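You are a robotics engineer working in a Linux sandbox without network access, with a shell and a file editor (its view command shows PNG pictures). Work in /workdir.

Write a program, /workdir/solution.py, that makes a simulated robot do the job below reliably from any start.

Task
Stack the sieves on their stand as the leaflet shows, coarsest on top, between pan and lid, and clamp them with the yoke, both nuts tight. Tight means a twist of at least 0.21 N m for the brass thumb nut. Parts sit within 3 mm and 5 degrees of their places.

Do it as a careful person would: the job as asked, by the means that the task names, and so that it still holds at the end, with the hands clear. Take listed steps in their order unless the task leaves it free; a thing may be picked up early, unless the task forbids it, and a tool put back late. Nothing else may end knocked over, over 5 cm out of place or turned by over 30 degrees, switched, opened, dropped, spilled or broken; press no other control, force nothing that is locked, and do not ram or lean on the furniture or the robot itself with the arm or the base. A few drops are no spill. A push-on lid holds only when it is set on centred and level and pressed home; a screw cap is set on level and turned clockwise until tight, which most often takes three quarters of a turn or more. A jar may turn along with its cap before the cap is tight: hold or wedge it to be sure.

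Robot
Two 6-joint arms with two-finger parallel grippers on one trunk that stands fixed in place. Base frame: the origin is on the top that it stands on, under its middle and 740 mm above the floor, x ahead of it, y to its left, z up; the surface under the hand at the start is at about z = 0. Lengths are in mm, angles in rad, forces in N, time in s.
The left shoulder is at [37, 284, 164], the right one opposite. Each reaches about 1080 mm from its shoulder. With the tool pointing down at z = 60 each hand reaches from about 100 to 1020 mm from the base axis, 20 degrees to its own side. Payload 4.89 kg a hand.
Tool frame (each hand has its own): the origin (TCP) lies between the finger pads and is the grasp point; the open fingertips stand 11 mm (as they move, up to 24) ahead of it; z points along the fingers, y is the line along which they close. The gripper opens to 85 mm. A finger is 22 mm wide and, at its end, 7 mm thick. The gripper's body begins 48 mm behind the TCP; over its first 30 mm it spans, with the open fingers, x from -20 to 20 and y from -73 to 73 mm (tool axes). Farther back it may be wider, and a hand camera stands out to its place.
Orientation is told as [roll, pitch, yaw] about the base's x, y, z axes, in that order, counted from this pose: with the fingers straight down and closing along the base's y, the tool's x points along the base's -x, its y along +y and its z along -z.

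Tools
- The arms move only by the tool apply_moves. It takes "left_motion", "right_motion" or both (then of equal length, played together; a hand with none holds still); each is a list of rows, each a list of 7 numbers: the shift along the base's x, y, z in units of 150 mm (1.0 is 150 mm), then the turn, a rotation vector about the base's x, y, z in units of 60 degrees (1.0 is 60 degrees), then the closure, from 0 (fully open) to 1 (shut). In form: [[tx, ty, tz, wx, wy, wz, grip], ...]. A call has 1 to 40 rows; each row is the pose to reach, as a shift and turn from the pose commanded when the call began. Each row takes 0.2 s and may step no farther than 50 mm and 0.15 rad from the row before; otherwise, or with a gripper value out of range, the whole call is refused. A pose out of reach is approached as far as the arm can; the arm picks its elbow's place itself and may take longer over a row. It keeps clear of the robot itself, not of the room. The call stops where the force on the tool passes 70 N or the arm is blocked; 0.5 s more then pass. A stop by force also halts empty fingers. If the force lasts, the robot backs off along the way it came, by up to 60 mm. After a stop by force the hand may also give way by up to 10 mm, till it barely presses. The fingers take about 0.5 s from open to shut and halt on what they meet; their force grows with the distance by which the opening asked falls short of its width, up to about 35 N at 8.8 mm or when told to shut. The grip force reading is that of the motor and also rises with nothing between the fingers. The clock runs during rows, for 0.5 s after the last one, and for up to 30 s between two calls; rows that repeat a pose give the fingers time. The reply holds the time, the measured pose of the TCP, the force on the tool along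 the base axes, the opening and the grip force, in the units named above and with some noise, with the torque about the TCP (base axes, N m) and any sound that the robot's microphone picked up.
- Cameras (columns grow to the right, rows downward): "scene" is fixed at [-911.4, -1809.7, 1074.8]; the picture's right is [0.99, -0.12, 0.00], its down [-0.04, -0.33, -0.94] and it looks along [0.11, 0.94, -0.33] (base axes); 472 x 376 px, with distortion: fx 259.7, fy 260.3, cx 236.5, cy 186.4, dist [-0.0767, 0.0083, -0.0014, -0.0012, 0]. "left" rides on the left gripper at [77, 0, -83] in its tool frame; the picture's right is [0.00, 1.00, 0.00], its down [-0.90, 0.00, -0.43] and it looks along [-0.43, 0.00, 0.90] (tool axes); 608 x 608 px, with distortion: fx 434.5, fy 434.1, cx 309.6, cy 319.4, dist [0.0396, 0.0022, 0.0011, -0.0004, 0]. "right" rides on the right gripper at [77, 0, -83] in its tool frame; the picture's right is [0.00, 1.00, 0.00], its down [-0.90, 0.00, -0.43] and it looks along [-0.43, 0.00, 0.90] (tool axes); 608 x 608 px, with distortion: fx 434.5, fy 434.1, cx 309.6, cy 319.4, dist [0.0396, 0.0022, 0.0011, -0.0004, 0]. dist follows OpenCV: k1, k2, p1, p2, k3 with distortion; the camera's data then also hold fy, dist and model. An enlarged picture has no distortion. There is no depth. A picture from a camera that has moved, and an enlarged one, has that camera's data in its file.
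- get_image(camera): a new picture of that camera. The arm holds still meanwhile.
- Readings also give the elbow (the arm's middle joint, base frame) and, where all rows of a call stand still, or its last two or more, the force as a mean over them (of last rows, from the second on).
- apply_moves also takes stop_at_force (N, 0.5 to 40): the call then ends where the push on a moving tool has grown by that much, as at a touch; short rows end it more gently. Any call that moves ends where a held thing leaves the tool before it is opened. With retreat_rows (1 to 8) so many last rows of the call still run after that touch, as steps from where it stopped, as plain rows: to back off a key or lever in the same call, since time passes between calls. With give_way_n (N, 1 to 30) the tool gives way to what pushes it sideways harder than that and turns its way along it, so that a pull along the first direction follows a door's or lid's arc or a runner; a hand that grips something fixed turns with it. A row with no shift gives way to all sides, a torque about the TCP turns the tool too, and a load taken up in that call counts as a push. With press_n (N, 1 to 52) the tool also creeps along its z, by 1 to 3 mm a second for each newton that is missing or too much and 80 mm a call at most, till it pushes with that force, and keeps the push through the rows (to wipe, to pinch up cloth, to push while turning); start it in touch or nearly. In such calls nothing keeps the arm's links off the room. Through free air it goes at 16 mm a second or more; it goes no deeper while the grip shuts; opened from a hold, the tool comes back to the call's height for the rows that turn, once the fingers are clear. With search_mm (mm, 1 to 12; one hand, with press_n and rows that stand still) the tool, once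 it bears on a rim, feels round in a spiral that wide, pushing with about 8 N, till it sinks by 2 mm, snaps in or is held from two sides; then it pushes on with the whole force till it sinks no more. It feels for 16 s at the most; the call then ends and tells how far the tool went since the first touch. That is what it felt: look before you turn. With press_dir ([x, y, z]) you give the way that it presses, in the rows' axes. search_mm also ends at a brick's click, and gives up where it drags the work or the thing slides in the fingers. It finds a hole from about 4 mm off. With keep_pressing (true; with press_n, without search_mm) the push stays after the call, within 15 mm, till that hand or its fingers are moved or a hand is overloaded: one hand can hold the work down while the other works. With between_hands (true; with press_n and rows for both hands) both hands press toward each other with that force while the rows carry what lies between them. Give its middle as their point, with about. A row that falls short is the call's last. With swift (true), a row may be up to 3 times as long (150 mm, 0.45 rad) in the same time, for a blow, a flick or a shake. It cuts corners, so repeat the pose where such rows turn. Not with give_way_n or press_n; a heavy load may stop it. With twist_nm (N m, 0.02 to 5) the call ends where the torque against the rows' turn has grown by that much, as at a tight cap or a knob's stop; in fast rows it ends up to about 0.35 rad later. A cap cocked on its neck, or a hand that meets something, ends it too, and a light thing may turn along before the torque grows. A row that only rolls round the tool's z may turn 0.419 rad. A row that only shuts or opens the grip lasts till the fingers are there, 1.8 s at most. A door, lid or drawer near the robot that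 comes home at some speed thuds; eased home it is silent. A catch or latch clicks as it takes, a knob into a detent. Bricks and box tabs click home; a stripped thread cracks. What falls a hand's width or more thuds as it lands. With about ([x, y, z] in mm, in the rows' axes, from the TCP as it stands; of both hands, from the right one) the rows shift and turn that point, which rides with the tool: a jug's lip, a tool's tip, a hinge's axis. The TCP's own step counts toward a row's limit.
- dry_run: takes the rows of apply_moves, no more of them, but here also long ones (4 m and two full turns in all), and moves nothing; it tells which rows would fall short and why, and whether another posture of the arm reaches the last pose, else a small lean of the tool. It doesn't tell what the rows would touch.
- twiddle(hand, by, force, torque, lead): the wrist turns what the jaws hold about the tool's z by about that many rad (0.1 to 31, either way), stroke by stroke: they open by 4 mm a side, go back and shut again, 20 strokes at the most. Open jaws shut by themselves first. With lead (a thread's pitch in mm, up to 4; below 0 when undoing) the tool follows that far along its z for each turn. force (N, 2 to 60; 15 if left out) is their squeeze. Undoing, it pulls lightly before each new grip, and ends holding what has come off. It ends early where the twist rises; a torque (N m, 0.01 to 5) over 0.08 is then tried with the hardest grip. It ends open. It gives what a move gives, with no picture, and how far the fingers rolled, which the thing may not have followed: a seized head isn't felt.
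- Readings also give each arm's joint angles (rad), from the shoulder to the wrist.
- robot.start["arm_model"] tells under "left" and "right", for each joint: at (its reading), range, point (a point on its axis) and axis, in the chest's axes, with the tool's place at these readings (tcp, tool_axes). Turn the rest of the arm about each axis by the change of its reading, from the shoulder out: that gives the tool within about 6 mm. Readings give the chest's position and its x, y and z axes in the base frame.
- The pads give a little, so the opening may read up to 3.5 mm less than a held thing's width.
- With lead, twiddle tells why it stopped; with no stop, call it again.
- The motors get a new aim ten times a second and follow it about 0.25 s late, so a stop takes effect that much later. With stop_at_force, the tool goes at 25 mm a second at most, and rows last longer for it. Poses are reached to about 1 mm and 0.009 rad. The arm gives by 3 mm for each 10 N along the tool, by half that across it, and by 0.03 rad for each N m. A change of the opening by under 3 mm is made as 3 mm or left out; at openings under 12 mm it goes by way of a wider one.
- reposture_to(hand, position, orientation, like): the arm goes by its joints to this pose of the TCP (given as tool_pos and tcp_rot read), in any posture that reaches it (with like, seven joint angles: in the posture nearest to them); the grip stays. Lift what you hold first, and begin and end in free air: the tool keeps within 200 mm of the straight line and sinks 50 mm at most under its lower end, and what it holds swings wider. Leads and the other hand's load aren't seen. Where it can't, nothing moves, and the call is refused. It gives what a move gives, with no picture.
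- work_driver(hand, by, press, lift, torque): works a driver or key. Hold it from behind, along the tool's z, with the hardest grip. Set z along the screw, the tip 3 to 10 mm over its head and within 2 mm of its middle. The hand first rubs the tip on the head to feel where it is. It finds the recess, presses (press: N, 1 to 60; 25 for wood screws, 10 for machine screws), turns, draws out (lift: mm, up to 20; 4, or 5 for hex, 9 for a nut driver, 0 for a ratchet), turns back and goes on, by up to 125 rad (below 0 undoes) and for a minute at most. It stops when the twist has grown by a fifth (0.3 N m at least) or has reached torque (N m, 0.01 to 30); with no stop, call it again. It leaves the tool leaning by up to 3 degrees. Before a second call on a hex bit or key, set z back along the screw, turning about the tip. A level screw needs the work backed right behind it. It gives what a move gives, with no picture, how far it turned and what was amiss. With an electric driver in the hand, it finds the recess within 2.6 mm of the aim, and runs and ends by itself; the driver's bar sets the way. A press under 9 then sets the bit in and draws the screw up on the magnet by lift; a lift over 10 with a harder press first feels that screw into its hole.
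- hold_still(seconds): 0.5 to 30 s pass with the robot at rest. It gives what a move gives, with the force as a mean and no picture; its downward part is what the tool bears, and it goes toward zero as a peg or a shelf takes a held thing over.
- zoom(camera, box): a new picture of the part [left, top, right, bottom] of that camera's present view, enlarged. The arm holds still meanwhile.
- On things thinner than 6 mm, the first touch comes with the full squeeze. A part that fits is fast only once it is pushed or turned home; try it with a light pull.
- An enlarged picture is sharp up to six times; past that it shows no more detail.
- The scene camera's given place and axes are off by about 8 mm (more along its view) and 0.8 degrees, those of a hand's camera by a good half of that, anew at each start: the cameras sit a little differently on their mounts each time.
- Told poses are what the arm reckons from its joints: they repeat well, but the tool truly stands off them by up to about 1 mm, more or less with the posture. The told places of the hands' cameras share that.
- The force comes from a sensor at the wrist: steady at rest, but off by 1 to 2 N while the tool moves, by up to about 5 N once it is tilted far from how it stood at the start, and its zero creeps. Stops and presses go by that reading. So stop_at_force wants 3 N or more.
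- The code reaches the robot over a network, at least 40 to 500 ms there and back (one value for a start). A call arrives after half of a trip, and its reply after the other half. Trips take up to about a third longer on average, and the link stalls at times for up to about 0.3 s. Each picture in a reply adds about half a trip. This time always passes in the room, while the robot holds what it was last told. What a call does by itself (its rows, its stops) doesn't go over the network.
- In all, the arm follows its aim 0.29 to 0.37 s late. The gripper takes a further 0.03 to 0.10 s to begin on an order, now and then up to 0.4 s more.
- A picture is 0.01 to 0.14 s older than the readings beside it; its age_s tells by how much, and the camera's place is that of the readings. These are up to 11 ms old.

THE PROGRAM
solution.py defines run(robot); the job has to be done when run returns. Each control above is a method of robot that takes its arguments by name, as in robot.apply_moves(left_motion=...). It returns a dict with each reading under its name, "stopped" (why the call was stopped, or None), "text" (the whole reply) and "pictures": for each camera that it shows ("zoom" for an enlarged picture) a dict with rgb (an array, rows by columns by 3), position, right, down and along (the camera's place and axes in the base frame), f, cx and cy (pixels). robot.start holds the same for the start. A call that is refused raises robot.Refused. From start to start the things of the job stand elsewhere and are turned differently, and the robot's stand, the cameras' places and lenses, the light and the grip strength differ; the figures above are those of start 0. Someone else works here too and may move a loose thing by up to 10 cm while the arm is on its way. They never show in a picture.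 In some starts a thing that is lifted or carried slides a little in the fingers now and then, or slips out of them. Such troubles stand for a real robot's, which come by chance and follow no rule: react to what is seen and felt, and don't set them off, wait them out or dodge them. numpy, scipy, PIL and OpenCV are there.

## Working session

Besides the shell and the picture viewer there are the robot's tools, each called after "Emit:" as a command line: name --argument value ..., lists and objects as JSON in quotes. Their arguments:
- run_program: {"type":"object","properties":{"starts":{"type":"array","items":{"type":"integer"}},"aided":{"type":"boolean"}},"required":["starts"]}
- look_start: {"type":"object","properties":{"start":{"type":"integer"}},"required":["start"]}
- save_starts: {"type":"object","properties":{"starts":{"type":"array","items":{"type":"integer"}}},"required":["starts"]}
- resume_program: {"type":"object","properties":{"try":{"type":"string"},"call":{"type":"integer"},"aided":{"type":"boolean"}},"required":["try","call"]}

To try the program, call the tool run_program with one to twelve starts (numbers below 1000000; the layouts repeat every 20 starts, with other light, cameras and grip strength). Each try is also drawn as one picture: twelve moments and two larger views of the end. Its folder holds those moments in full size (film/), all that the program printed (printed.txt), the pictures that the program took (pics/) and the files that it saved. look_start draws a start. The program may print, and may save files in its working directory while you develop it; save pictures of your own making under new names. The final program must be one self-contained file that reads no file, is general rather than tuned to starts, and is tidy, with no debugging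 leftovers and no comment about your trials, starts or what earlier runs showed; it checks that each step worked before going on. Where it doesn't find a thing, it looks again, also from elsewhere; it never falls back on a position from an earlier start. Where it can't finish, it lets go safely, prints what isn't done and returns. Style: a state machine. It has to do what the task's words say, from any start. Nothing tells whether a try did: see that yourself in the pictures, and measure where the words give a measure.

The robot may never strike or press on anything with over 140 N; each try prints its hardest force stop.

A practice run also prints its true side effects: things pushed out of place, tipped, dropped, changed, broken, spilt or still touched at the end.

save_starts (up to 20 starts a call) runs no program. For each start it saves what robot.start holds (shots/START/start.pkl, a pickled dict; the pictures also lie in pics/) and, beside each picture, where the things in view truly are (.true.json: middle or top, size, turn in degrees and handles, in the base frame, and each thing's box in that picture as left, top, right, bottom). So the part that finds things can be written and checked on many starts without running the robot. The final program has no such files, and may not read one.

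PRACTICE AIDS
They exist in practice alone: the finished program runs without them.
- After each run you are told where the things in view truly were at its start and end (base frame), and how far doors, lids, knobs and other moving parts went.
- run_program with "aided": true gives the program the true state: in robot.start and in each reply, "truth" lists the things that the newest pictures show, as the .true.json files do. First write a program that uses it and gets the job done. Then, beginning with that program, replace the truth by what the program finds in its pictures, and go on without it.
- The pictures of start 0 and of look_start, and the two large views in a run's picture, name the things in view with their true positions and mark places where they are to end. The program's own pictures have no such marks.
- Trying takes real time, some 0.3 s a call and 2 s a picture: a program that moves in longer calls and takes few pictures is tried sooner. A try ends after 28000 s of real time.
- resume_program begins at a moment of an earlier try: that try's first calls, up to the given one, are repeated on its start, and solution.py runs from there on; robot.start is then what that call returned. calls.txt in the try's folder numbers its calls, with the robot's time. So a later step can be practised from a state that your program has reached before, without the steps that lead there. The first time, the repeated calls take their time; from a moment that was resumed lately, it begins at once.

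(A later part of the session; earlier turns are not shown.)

View /workdir/pics/m.png

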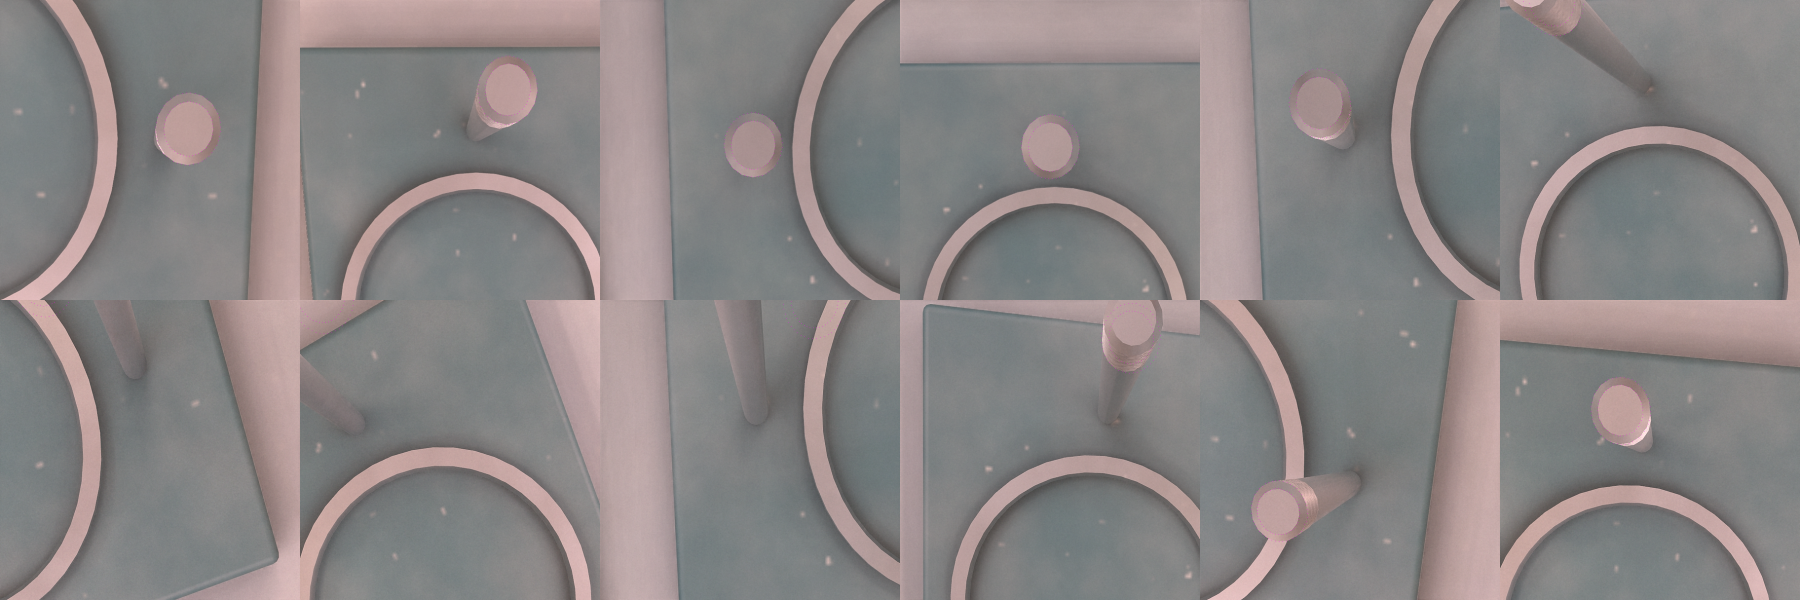

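Emit:
run_program --starts '[100,101,102,104,105,109]' --aided true

```text
start 100: the program ran to its end; ended at 901 s after 450 calls; force stops 0; side effects: none; picture: runs/016_start100/film.png
truly, at the start (base frame, mm): sieve stand middle [305.0, -40.0, 112.0], turned -90.0 degrees; receiver pan middle [327.0, -247.0, 22.0], turned -90.0 degrees; blue sieve middle [437.0, 303.0, 22.0], turned -120.0 degrees; green sieve middle [461.0, -247.0, 22.0], turned -103.0 degrees; yellow sieve middle [297.0, 167.0, 22.0], turned -86.0 degrees; red sieve middle [437.0, 167.0, 22.0], turned -69.0 degrees; black sieve middle [297.0, 303.0, 22.0], turned -52.0 degrees; sieve lid middle [461.0, -383.0, 23.0], turned -90.0 degrees; clamp yoke middle [234.0, -315.0, 17.0], turned -90.0 degrees; sieve clamp tray middle [365.0, -315.0, 6.0], turned -90.0 degrees; sieve stack leaflet middle [647.0, -81.0, 133.0], turned -91.0 degrees; sieve tray middle [365.0, 235.0, 5.0], turned -90.0 degrees
truly, at the end (base frame, mm): sieve stand middle [305.0, -40.0, 112.0], turned -90.0 degrees; receiver pan middle [305.0, -40.0, 40.0], turned -42.0 degrees; blue sieve middle [305.0, -41.0, 67.0], turned -91.0 degrees; green sieve middle [305.0, -41.0, 94.0], turned -90.0 degrees; yellow sieve middle [306.0, -40.0, 121.0], turned -92.0 degrees; red sieve middle [306.0, -40.0, 148.0], turned -91.0 degrees; black sieve middle [306.0, -40.0, 175.0], turned -91.0 degrees; sieve lid middle [306.0, -39.0, 203.0], turned -30.0 degrees; clamp yoke middle [305.0, -40.0, 202.0], turned -90.0 degrees; brass thumb nut middle [305.0, -112.0, 216.0], turned 54.0 degrees; sieve clamp tray middle [365.0, -315.0, 6.0], turned -90.0 degrees
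truly, parts that move: card tray right outer wall turns from 90 (shut) to 0 (open) degrees: 0 at the start, 0 to 0 on the way, 0 at the end; card tray right inner wall turns from 90 (shut) to 0 (open) degrees: 0 at the start, 0 to 0 on the way, 0 at the end
392s approach: the first nut isn't where it was
901s The stack is built and clamped.

start 101: the program ran to its end; ended at 1286 s after 772 calls; force stops 0; side effects: none; picture: runs/016_start101/film.png
truly, at the start (base frame, mm): sieve stand middle [318.0, -55.0, 112.0], turned -87.0 degrees; receiver pan middle [320.0, -259.0, 22.0], turned -86.0 degrees; blue sieve middle [437.0, 303.0, 22.0], turned -120.0 degrees; green sieve middle [454.0, -251.0, 22.0], turned -99.0 degrees; yellow sieve middle [297.0, 167.0, 22.0], turned -86.0 degrees; red sieve middle [437.0, 167.0, 22.0], turned -69.0 degrees; black sieve middle [297.0, 303.0, 22.0], turned -52.0 degrees; sieve lid middle [462.0, -387.0, 23.0], turned -86.0 degrees; clamp yoke middle [232.0, -333.0, 17.0], turned -86.0 degrees; sieve stack leaflet middle [656.0, -62.0, 133.0], turned -92.0 degrees; sieve tray middle [365.0, 235.0, 5.0], turned -90.0 degrees; sieve clamp tray middle [362.0, -325.0, 6.0], turned -86.0 degrees
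truly, at the end (base frame, mm): sieve stand middle [318.0, -55.0, 112.0], turned -87.0 degrees; receiver pan middle [318.0, -54.0, 40.0], turned -34.0 degrees; blue sieve middle [319.0, -54.0, 67.0], turned -88.0 degrees; green sieve middle [319.0, -55.0, 94.0], turned -88.0 degrees; yellow sieve middle [319.0, -55.0, 121.0], turned -90.0 degrees; red sieve middle [319.0, -55.0, 148.0], turned -90.0 degrees; black sieve middle [319.0, -55.0, 175.0], turned -87.0 degrees; sieve lid middle [319.0, -54.0, 203.0], turned -35.0 degrees; clamp yoke middle [318.0, -54.0, 202.0], turned -87.0 degrees; sieve clamp tray middle [362.0, -325.0, 6.0], turned -86.0 degrees
truly, parts that move: second window handle turns from 0 (shut) to 90 (open) degrees: 0 at the start, 0 to 0 on the way, 0 at the end; card tray right inner wall turns from 90 (shut) to 0 (open) degrees: 0 at the start, 0 to 0 on the way, 0 at the end
297s approach: the black sieve isn't where it was
327s carry: the black sieve has slid too far in the fingers
390s inspect: the black sieve sits 2.8 mm and 0 degrees off
439s aim: the black sieve has slid too far in the fingers
490s grip: the fingers didn't get down to the black sieve
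517s approach: the black sieve isn't where it was
584s inspect: the black sieve sits 4.0 mm and 10 degrees off
639s approach: the black sieve isn't where it was
1286s The stack is built and clamped.

start 102: the program ran to its end; ended at 830 s after 421 calls; force stops 0; side effects: none; picture: runs/016_start102/film.png
truly, at the start (base frame, mm): sieve stand middle [305.0, 10.0, 112.0], turned -90.0 degrees; receiver pan middle [327.0, -197.0, 22.0], turned -90.0 degrees; blue sieve middle [437.0, 353.0, 22.0], turned -120.0 degrees; green sieve middle [461.0, -197.0, 22.0], turned -103.0 degrees; yellow sieve middle [297.0, 217.0, 22.0], turned -86.0 degrees; red sieve middle [437.0, 217.0, 22.0], turned -69.0 degrees; sieve lid middle [461.0, -333.0, 23.0], turned -90.0 degrees; clamp yoke middle [234.0, -265.0, 17.0], turned -90.0 degrees; sieve stack leaflet middle [656.0, -25.0, 133.0], turned -89.0 degrees; sieve clamp tray middle [365.0, -265.0, 6.0], turned -90.0 degrees; sieve tray middle [365.0, 285.0, 5.0], turned -90.0 degrees
truly, at the end (base frame, mm): sieve stand middle [305.0, 10.0, 112.0], turned -90.0 degrees; receiver pan middle [305.0, 10.0, 40.0], turned -44.0 degrees; blue sieve middle [305.0, 10.0, 67.0], turned -90.0 degrees; green sieve middle [306.0, 10.0, 94.0], turned -91.0 degrees; yellow sieve middle [306.0, 9.0, 121.0], turned -90.0 degrees; red sieve middle [306.0, 10.0, 148.0], turned -92.0 degrees; black sieve middle [306.0, 10.0, 175.0], turned -91.0 degrees; sieve lid middle [305.0, 10.0, 203.0], turned -42.0 degrees; clamp yoke middle [305.0, 10.0, 202.0], turned -90.0 degrees; sieve tray middle [365.0, 285.0, 5.0], turned -90.0 degrees; sieve clamp tray middle [365.0, -265.0, 6.0], turned -90.0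 degrees
truly, parts that move: card tray front wall turns from 90 (shut) to 0 (open) degrees: 0 at the start, 0 to 0 on the way, 0 at the end; card tray right front ear turns from 90 (shut) to 0 (open) degrees: 0 at the start, 0 to 0 on the way, 0 at the end; card tray back wall turns from 90 (shut) to 0 (open) degrees: 0 at the start, 0 to 0 on the way, 0 at the end; card tray right outer wall turns from 90 (shut) to 0 (open) degrees: 0 at the start, 0 to 0 on the way, 0 at the end; card tray right back ear turns from 90 (shut) to 0 (open) degrees: 0 at the start, 0 to 0 on the way, 0 at the end; card tray right inner wall turns from 90 (shut) to 0 (open) degrees: 0 at the start, 0 to 0 on the way, 0 at the end
830s The stack is built and clamped.

start 104: the program ran to its end; ended at 848 s after 439 calls; force stops 0; side effects: none; picture: runs/016_start104/film.png
truly, at the start (base frame, mm): sieve stand middle [307.0, -53.0, 112.0], turned -91.0 degrees; receiver pan middle [327.0, -247.0, 22.0], turned -90.0 degrees; blue sieve middle [437.0, 303.0, 22.0], turned -120.0 degrees; green sieve middle [461.0, -247.0, 22.0], turned -103.0 degrees; yellow sieve middle [297.0, 167.0, 22.0], turned -86.0 degrees; red sieve middle [437.0, 167.0, 22.0], turned -69.0 degrees; sieve lid middle [461.0, -383.0, 23.0], turned -90.0 degrees; clamp yoke middle [234.0, -315.0, 17.0], turned -90.0 degrees; sieve stack leaflet middle [651.0, -91.0, 133.0], turned -93.0 degrees; sieve tray middle [365.0, 235.0, 5.0], turned -90.0 degrees; sieve clamp tray middle [365.0, -315.0, 6.0], turned -90.0 degrees
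truly, at the end (base frame, mm): sieve stand middle [307.0, -53.0, 112.0], turned -91.0 degrees; receiver pan middle [307.0, -52.0, 40.0], turned -31.0 degrees; blue sieve middle [308.0, -52.0, 67.0], turned -92.0 degrees; green sieve middle [307.0, -52.0, 94.0], turned -91.0 degrees; yellow sieve middle [307.0, -53.0, 121.0], turned -92.0 degrees; red sieve middle [307.0, -53.0, 148.0], turned -92.0 degrees; black sieve middle [307.0, -53.0, 175.0], turned -91.0 degrees; sieve lid middle [307.0, -53.0, 203.0], turned -31.0 degrees; clamp yoke middle [307.0, -52.0, 202.0], turned -91.0 degrees; sieve clamp tray middle [365.0, -315.0, 6.0], turned -90.0 degrees
truly, parts that move: card tray right outer wall turns from 90 (shut) to 0 (open) degrees: 0 at the start, 0 to 0 on the way, 0 at the end; card tray right inner wall turns from 90 (shut) to 0 (open) degrees: 0 at the start, 0 to 0 on the way, 0 at the end
848s The stack is built and clamped.

start 105: the program ran to its end; ended at 1173 s after 600 calls; force stops 0; side effects: none; picture: runs/016_start105/film.png
truly, at the start (base frame, mm): sieve stand middle [305.0, -90.0, 112.0], turned -90.0 degrees; receiver pan middle [331.0, -303.0, 22.0], turned -89.0 degrees; blue sieve middle [442.0, 254.0, 22.0], turned -120.0 degrees; green sieve middle [465.0, -302.0, 22.0], turned -102.0 degrees; red sieve middle [442.0, 118.0, 22.0], turned -69.0 degrees; sieve lid middle [467.0, -438.0, 23.0], turned -89.0 degrees; clamp yoke middle [239.0, -373.0, 17.0], turned -89.0 degrees; sieve stack leaflet middle [655.0, 26.0, 133.0], turned -87.0 degrees; sieve tray middle [370.0, 186.0, 5.0], turned -90.0 degrees; sieve clamp tray middle [370.0, -371.0, 6.0], turned -89.0 degrees
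truly, at the end (base frame, mm): sieve stand middle [305.0, -90.0, 112.0], turned -90.0 degrees; receiver pan middle [305.0, -90.0, 40.0], turned 153.0 degrees; blue sieve middle [305.0, -90.0, 67.0], turned -89.0 degrees; green sieve middle [305.0, -89.0, 94.0], turned -90.0 degrees; yellow sieve middle [306.0, -90.0, 121.0], turned -90.0 degrees; red sieve middle [305.0, -90.0, 148.0], turned -90.0 degrees; black sieve middle [305.0, -90.0, 175.0], turned -90.0 degrees; sieve lid middle [305.0, -90.0, 203.0], turned -42.0 degrees; clamp yoke middle [305.0, -89.0, 202.0], turned -90.0 degrees; sieve clamp tray middle [370.0, -371.0, 6.0], turned -89.0 degrees
truly, parts that move: card tray right front ear turns from 90 (shut) to 0 (open) degrees: 0 at the start, 0 to 0 on the way, 0 at the end; card tray back wall turns from 90 (shut) to 0 (open) degrees: 0 at the start, 0 to 0 on the way, 0 at the end; card tray right outer wall turns from 90 (shut) to 0 (open) degrees: 0 at the start, 0 to 0 on the way, 0 at the end; card tray right back ear turns from 90 (shut) to 0 (open) degrees: 0 at the start, 0 to 0 on the way, 0 at the end; card tray right inner wall turns from 90 (shut) to 0 (open) degrees: 0 at the start, 0 to 0 on the way, 0 at the end
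123s inspect: the pan sits 3.5 mm and 3 degrees off
205s seat: the pan doesn't go home
448s carry: the black sieve has slid too far in the fingers
581s carry: the stand isn't where it was
630s carry: the stand isn't where it was
1173s The stack is built and clamped.

start 109: the program ran to its end; ended at 1110 s after 548 calls; force stops 0; side effects: none; picture: runs/016_start109/film.png
truly, at the start (base frame, mm): sieve stand middle [316.0, -46.0, 112.0], turned -90.0 degrees; receiver pan middle [327.0, -234.0, 22.0], turned -90.0 degrees; blue sieve middle [440.0, 306.0, 22.0], turned -120.0 degrees; green sieve middle [461.0, -235.0, 22.0], turned -103.0 degrees; yellow sieve middle [300.0, 171.0, 22.0], turned -86.0 degrees; red sieve middle [458.0, 156.0, 22.0], turned 178.0 degrees; sieve lid middle [461.0, -371.0, 23.0], turned -90.0 degrees; clamp yoke middle [234.0, -302.0, 17.0], turned -90.0 degrees; sieve stack leaflet middle [650.0, -22.0, 133.0], turned -87.0 degrees; sieve tray middle [368.0, 238.0, 5.0], turned -90.0 degrees; sieve clamp tray middle [365.0, -302.0, 6.0], turned -90.0 degrees
truly, at the end (base frame, mm): sieve stand middle [315.0, -46.0, 112.0], turned -90.0 degrees; receiver pan middle [315.0, -46.0, 41.0], turned -29.0 degrees; blue sieve middle [315.0, -47.0, 68.0], turned -90.0 degrees; green sieve middle [315.0, -46.0, 95.0], turned -90.0 degrees; yellow sieve middle [315.0, -46.0, 122.0], turned -90.0 degrees; red sieve middle [315.0, -46.0, 149.0], turned -92.0 degrees; black sieve middle [315.0, -46.0, 176.0], turned -88.0 degrees; sieve lid middle [315.0, -46.0, 204.0], turned -42.0 degrees; clamp yoke middle [315.0, -46.0, 202.0], turned -90.0 degrees; brass thumb nut middle [315.0, -118.0, 217.0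], turned -51.0 degrees; brass thumb nut middle [315.0, 26.0, 216.0], turned 157.0 degrees; sieve clamp tray middle [365.0, -302.0, 6.0], turned -90.0 degrees; sieve tray middle [368.0, 238.0, 5.0], turned -90.0 degrees
truly, parts that move: card tray right outer wall turns from 90 (shut) to 0 (open) degrees: 0 at the start, 0 to 0 on the way, 0 at the end; card tray right inner wall turns from 90 (shut) to 0 (open) degrees: 0 at the start, 0 to 0 on the way, 0 at the end
164s inspect: the blue sieve sits 0.6 mm and 8 degrees off
388s carry: the black sieve has slid too far in the fingers
750s carry: the move was stopped in row 7 (right hand): the held thing left the tool; the commanded pose is now the
1105s The second nut doesn't get tight.
1110s Not done: tightening the nuts
```

```bash
cd /workdir && sed -n '/CHOOSE_GRIP first nut/,$p' runs/016_start109/log.txt | cut -c1-260
```

```text
 552.7 #394 CHOOSE_GRIP first nut right cost 7.6 pick 60 lean 0 spare None T [([327.0, -344.0, 12.0], 90.0, 0), ([327.0, -404.0, 12.0], 90.0, 0)] cpu 0.8
 559.7 #397 APPROACH first nut [ 325.1 -345.5    5.4] yaw 0.0 tilt 0.0 T [([327.0, -344.0, 12.0], 90.0, 0), ([327.0, -404.0, 12.0], 90.0, 0)] cpu 0.2
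 565.7 #402 GRIP first nut held [0.5 0.3 0.3] [0.3 0.1 0.2] at [ 324.8 -345.5    5.4] yaw 60.0 tilt 0.0 w 27.2 T [([327.0, -344.0, 12.0], 90.0, 0), ([327.0, -404.0, 12.0], 90.0, 0)] cpu 0.2
 572.8 #406     .sight_held [-0.1  -0.48 -0.  ] [-0.  0.  0.]
 572.8 #406     .sight_base [-0.1   0.28  0.  ] -0.01
 572.8 #406 CARRY first nut held [ 0.4 -0.2  0.3] [0.3 0.1 0.2] at [ 314.9 -119.5  262.7] yaw -0.1 tilt 0.4 w 27.2 T [([317.0, -119.0, 270.0], 30.0, 0), ([327.0, -404.0, 12.0], 90.0, 0)] cpu 0.3
 575.3 #408     .sight_rod [-0.03  0.58  0.  ]
 577.7 #410     .sight_held [ 0.38 -0.92 -0.01] [-0. -0.  0.]
 577.7 #410 AIM first nut held [ 0.9 -0.6  0.3] [0.3 0.1 0.2] at [ 313.8 -118.4  234.5] yaw -0.0 tilt 0.2 w 27.2 off [-0.03  0.58  0.  ] T [([316.0, -118.0, 241.0], 30.0, 0), ([327.0, -404.0, 12.0], 90.0, 0)] cpu 0.3
 586.2 #417    apply_moves {'stop_at_force': 6} stopped in row 3 (right hand): the force on the tool changed by as much as was asked; the commanded pose now lies on the row's line, as far along as the tool got [315.8, -117.5, 257.2] F [0.2, -0.7, 0.0] w 26.8 [
 589.9 #418    apply_moves {'press_n': 8, 'press_dir': [0, 0, -1], 'search_mm': 4} stopped in row 1 (right hand): it sank and bears again, or is held from two sides; the commanded pose is now the measured one [314.2, -118.8, 248.0] F [-2.2, 0.9, -1.8] w 26.8 [
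 591.2 #419 SEAT first nut  T [([316.0, -118.0, 223.0], 35.0, 0), ([327.0, -404.0, 12.0], 90.0, 0)] cpu 0.0
 596.8 #424     .sight_nut_height 8.69
 658.9 #425    twiddle {'hand': 'right', 'by': 16.0, 'force': 20, 'torque': 0.08, 'lead': 1.25} None [315.3, -118.7, 242.4] F [0.2, 0.0, 0.0] w 41.6 ['fingers rolled: 16.005', 'strokes: 7']
 720.2 #426    twiddle {'hand': 'right', 'by': 16.0, 'force': 20, 'torque': 0.08, 'lead': 1.25} None [315.6, -118.7, 239.1] F [0.7, 0.0, 1.2] w 42.0 ['fingers rolled: 16.005', 'strokes: 7']
 727.4 #427    twiddle {'hand': 'right', 'by': 1.1652184219082145, 'force': 20, 'torque': 0.08, 'lead': 1.25} None [315.4, -119.4, 238.8] F [0.5, 0.6, 0.7] w 40.8 ['fingers rolled: 1.169', 'strokes: 2']
 730.9 #429     .sight_nut_height 1.93
 730.9 #429 RUN_DOWN first nut  T [([315.0, -118.0, 217.0], -51.0, 0), ([327.0, -404.0, 12.0], 90.0, 0)] cpu 0.4
 735.5 #434     .sight_part second nut near [ 325. -404.    4.] [ 325.  -403.8    4. ] yaw 0.0 tilt 0.0
 735.5 #434 FIND second nut [ 325.  -403.8    4. ] yaw 0.0 tilt 0.0 T [([315.0, -118.0, 217.0], -51.0, 0), ([327.0, -404.0, 12.0], 90.0, 0)] cpu 0.4
 735.5 #434 RECHECK second nut  T [([315.0, -118.0, 217.0], -51.0, 0), ([327.0, -404.0, 12.0], 90.0, 0)] cpu 0.0
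 735.5 #435 CHOOSE_GRIP second nut right cost 7.4 pick 0 lean 0 spare None T [([315.0, -118.0, 217.0], -51.0, 0), ([327.0, -404.0, 12.0], 90.0, 0)] cpu 0.6
 740.7 #438 APPROACH second nut [ 324.3 -404.5    5. ] yaw 0.0 tilt 0.0 T [([315.0, -118.0, 217.0], -51.0, 0), ([327.0, -404.0, 12.0], 90.0, 0)] cpu 0.2
 745.9 #442 GRIP second nut held [ 0.3 -0.1 -0.6] [ 0.2  0.1 -0.1] at [ 324.2 -404.8    5. ] yaw 0.0 tilt 0.0 w 28.1 T [([315.0, -118.0, 217.0], -51.0, 0), ([327.0, -405.0, 12.0], 90.0, 0)] cpu 0.1
 750.0 #444    apply_moves {} stopped in row 7 (right hand): the held thing left the tool; the commanded pose is now the measured one [324.1, -404.5, 249.9] F [1.4, -0.4, 0.4] w 0.0 ['heard: thud']
 750.0 #444 CARRY second nut held [ 0.3 -0.1 -0.6] [ 0.2  0.1 -0.1] at [ 323.9 -404.5  219.3] yaw 0.1 tilt 0.1 w 0.0 T [([315.0, -118.0, 217.0], -51.0, 0), ([396.0, -522.0, 10.0], 140.0, 171)] cpu 0.0
 750.0 #444 PRINT carry: the move was stopped in row 7 (right hand): the held thing left the tool; the commanded pose is now the measured one
 752.6 #446 RECOVER second nut  T [([315.0, -118.0, 217.0], -51.0, 0), ([395.0, -521.0, 8.0], 139.0, 180)] cpu 0.0
 754.0 #450     .sight_part second nut near [ 391. -519.    4.] None
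 754.0 #451     .sight_part second nut near [ 383. -512.   25.] None
 757.5 #455     .sight_part second nut near [ 391. -519.    4.] None
 757.5 #456     .sight_part second nut near [ 384. -512.   25.] None
 762.0 #460     .sight_part second nut near [ 393. -503.    4.] None
 762.0 #461     .sight_part second nut near [ 377. -529.    4.] None
 762.0 #462     .sight_part second nut near [ 389. -519.    4.] None
 762.0 #463     .sight_part second nut near [ 363. -522.   25.] None
 762.0 #464     .sight_part second nut near [ 374. -511.   25.] None
 769.0 #468     .sight_part second nut near [ 391. -521.    4.] None
 769.0 #469     .sight_part second nut near [ 384. -522.   25.] None
 774.8 #473     .sight_part second nut near [ 393. -519.    4.] None
 774.8 #474     .sight_part second nut near [ 393. -511.   25.] None
 779.5 #478     .sight_part second nut near [ 390. -520.    4.] None
 779.5 #479     .sight_part second nut near [ 376. -522.   25.] None
 786.8 #488     .sight_part second nut near [302. -56.   4.] None
 786.8 #489     .sight_part second nut near [286. -48.   4.] None
 786.8 #490     .sight_part second nut near [295. -35.   4.] None
 786.8 #491     .sight_part second nut near [302. -63.  25.] None
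 786.8 #492     .sight_part second nut near [287. -58.  25.] None
 786.8 #493     .sight_part second nut near [ 329. -124.  204.] None
 786.8 #494     .sight_part second nut near [ 292. -129.  204.] None
 786.8 #495     .sight_part second nut near [ 293. -130.  204.] None
 796.7 #499     .sight_part second nut near [ 393. -521.    4.] [ 393.9 -520.4    4. ] yaw 0.0 tilt 0.0
 800.7 #503     .sight_part second nut near [ 392. -520.    4.] [ 393.1 -520.1    4. ] yaw 0.0 tilt 0.0
 800.7 #503 FIND second nut [ 393.1 -520.1    4. ] yaw 0.0 tilt 0.0 T [([315.0, -118.0, 217.0], -51.0, 0), ([395.0, -521.0, 8.0], 139.0, 180)] cpu 11.4
 800.7 #503 RECHECK second nut  T [([315.0, -118.0, 217.0], -51.0, 0), ([395.0, -521.0, 8.0], 139.0, 180)] cpu 0.0
 800.7 #504 CHOOSE_GRIP second nut right cost 7.6 pick -48 lean 0 spare None T [([315.0, -118.0, 217.0], -51.0, 0), ([395.0, -521.0, 8.0], 139.0, 180)] cpu 0.7
 807.2 #507 APPROACH second nut [ 393.2 -520.3   -3.7] yaw 0.0 tilt 0.0 T [([315.0, -118.0, 217.0], -51.0, 0), ([395.0, -521.0, 8.0], 139.0, 180)] cpu 0.2
 812.7 #511 GRIP second nut held [ 0.8 -0.6 -0.1] [0.  0.1 0.1] at [ 392.9 -520.1   -3.7] yaw -48.0 tilt 0.0 w 27.2 T [([315.0, -118.0, 217.0], -51.0, 0), ([395.0, -521.0, 8.0], 138.0, 180)] cpu 0.1
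 822.0 #515     .sight_held [ 0.4   0.02 -0.  ] [-0.  0. -0.]
 822.0 #515     .sight_base [ 0.29 -0.45  0.  ] -0.12
 822.0 #515 CARRY second nut held [ 1.2 -0.6 -0.1] [0.  0.1 0.1] at [313.2  25.6 263.7] yaw 0.1 tilt 0.0 w 27.2 T [([315.0, -118.0, 217.0], -51.0, 0), ([315.0, 26.0, 276.0], -174.0, 180)] cpu 0.3
 824.5 #517     .sight_rod [0.32 0.23 0.  ]
 826.9 #519     .sight_held [ 0.09  0.22 -0.  ] [ 0. -0. -0.]
 826.9 #519 AIM second nut held [ 0.9 -0.4 -0.1] [0.  0.1 0.1] at [313.8  25.8 235. ] yaw 0.5 tilt 0.3 w 27.2 off [0.32 0.23 0.  ] T [([315.0, -118.0, 217.0], -51.0, 0), ([316.0, 26.0, 247.0], -173.0, 179)] cpu 0.3
 835.0 #525    apply_moves {'stop_at_force': 6} stopped in row 7 (right hand): the force on the tool changed by as much as was asked; the commanded pose now lies on the row's line, as far along as the tool got [315.0, 25.9, 251.0] F [-0.5, -0.7, 0.9] w 27.2 []
 841.7 #526    apply_moves {'press_n': 8, 'press_dir': [0, 0, -1], 'search_mm': 4} stopped in row 1 (right hand): it sank and bears again, or is held from two sides; the commanded pose is now the measured one [314.7, 24.4, 234.6] F [0.5, 0.4, 1.2] w 26.8 ['the
 843.0 #527 SEAT second nut  T [([315.0, -118.0, 217.0], -51.0, 0), ([316.0, 25.0, 216.0], -179.0, 180)] cpu 0.0
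 845.5 #529     .sight_nut_height 0.04
 906.7 #530    twiddle {'hand': 'right', 'by': 16.0, 'force': 20, 'torque': 0.08, 'lead': 1.25} None [315.5, 25.9, 233.2] F [-0.3, 0.2, 0.2] w 41.6 ['fingers rolled: 16.005', 'strokes: 7']
 966.8 #531    twiddle {'hand': 'right', 'by': 16.0, 'force': 20, 'torque': 0.08, 'lead': 1.25} None [314.7, 25.6, 234.2] F [0.4, -0.7, 0.3] w 41.2 ['fingers rolled: 16.005', 'strokes: 7']
 974.2 #532    twiddle {'hand': 'right', 'by': 1.1652184219082145, 'force': 20, 'torque': 0.08, 'lead': 1.25} None [315.0, 25.6, 234.5] F [0.5, 0.1, 0.5] w 41.2 ['fingers rolled: 1.169', 'strokes: 2']
 983.0 #539     .sight_nut_height 0.4
 983.0 #539 RUN_DOWN second nut  T [([315.0, -118.0, 217.0], -51.0, 0), ([315.0, 26.0, 216.0], 72.0, 180)] cpu 0.4
 986.6 #543     .sight_nut_height 0.86
1019.1 #544    twiddle {'hand': 'right', 'by': 12.0, 'force': 20, 'torque': 0.1, 'lead': 1.25} the grip shut on nothing [314.8, 25.3, 243.0] F [1.6, -0.5, 0.4] w 15.6 ['fingers rolled: 6.109', 'strokes: 3']
1058.5 #545    twiddle {'hand': 'right', 'by': 12.0, 'force': 20, 'torque': 0.1, 'lead': 1.25} None [314.2, 25.0, 243.7] F [-0.2, 0.1, 0.1] w 24.0 ['fingers rolled: 12.008', 'strokes: 5']
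1104.8 #546    twiddle {'hand': 'right', 'by': 12.0, 'force': 20, 'torque': 0.1, 'lead': 1.25} None [314.8, 25.1, 245.8] F [-0.5, -1.1, -0.2] w 23.2 ['fingers rolled: 12.008', 'strokes: 5']
1104.8 #546 TIGHTEN second nut  T [([315.0, -118.0, 217.0], -51.0, 0), ([315.0, 26.0, 216.0], 157.0, 180)] cpu 0.2
1104.8 #546 PRINT The second nut doesn't get tight.
1109.6 #548 FINISH second nut  T [([315.0, -118.0, 217.0], -51.0, 0), ([315.0, 26.0, 216.0], 157.0, 180)] cpu 0.0
1109.6 #548 PRINT Not done: tightening the nuts
```

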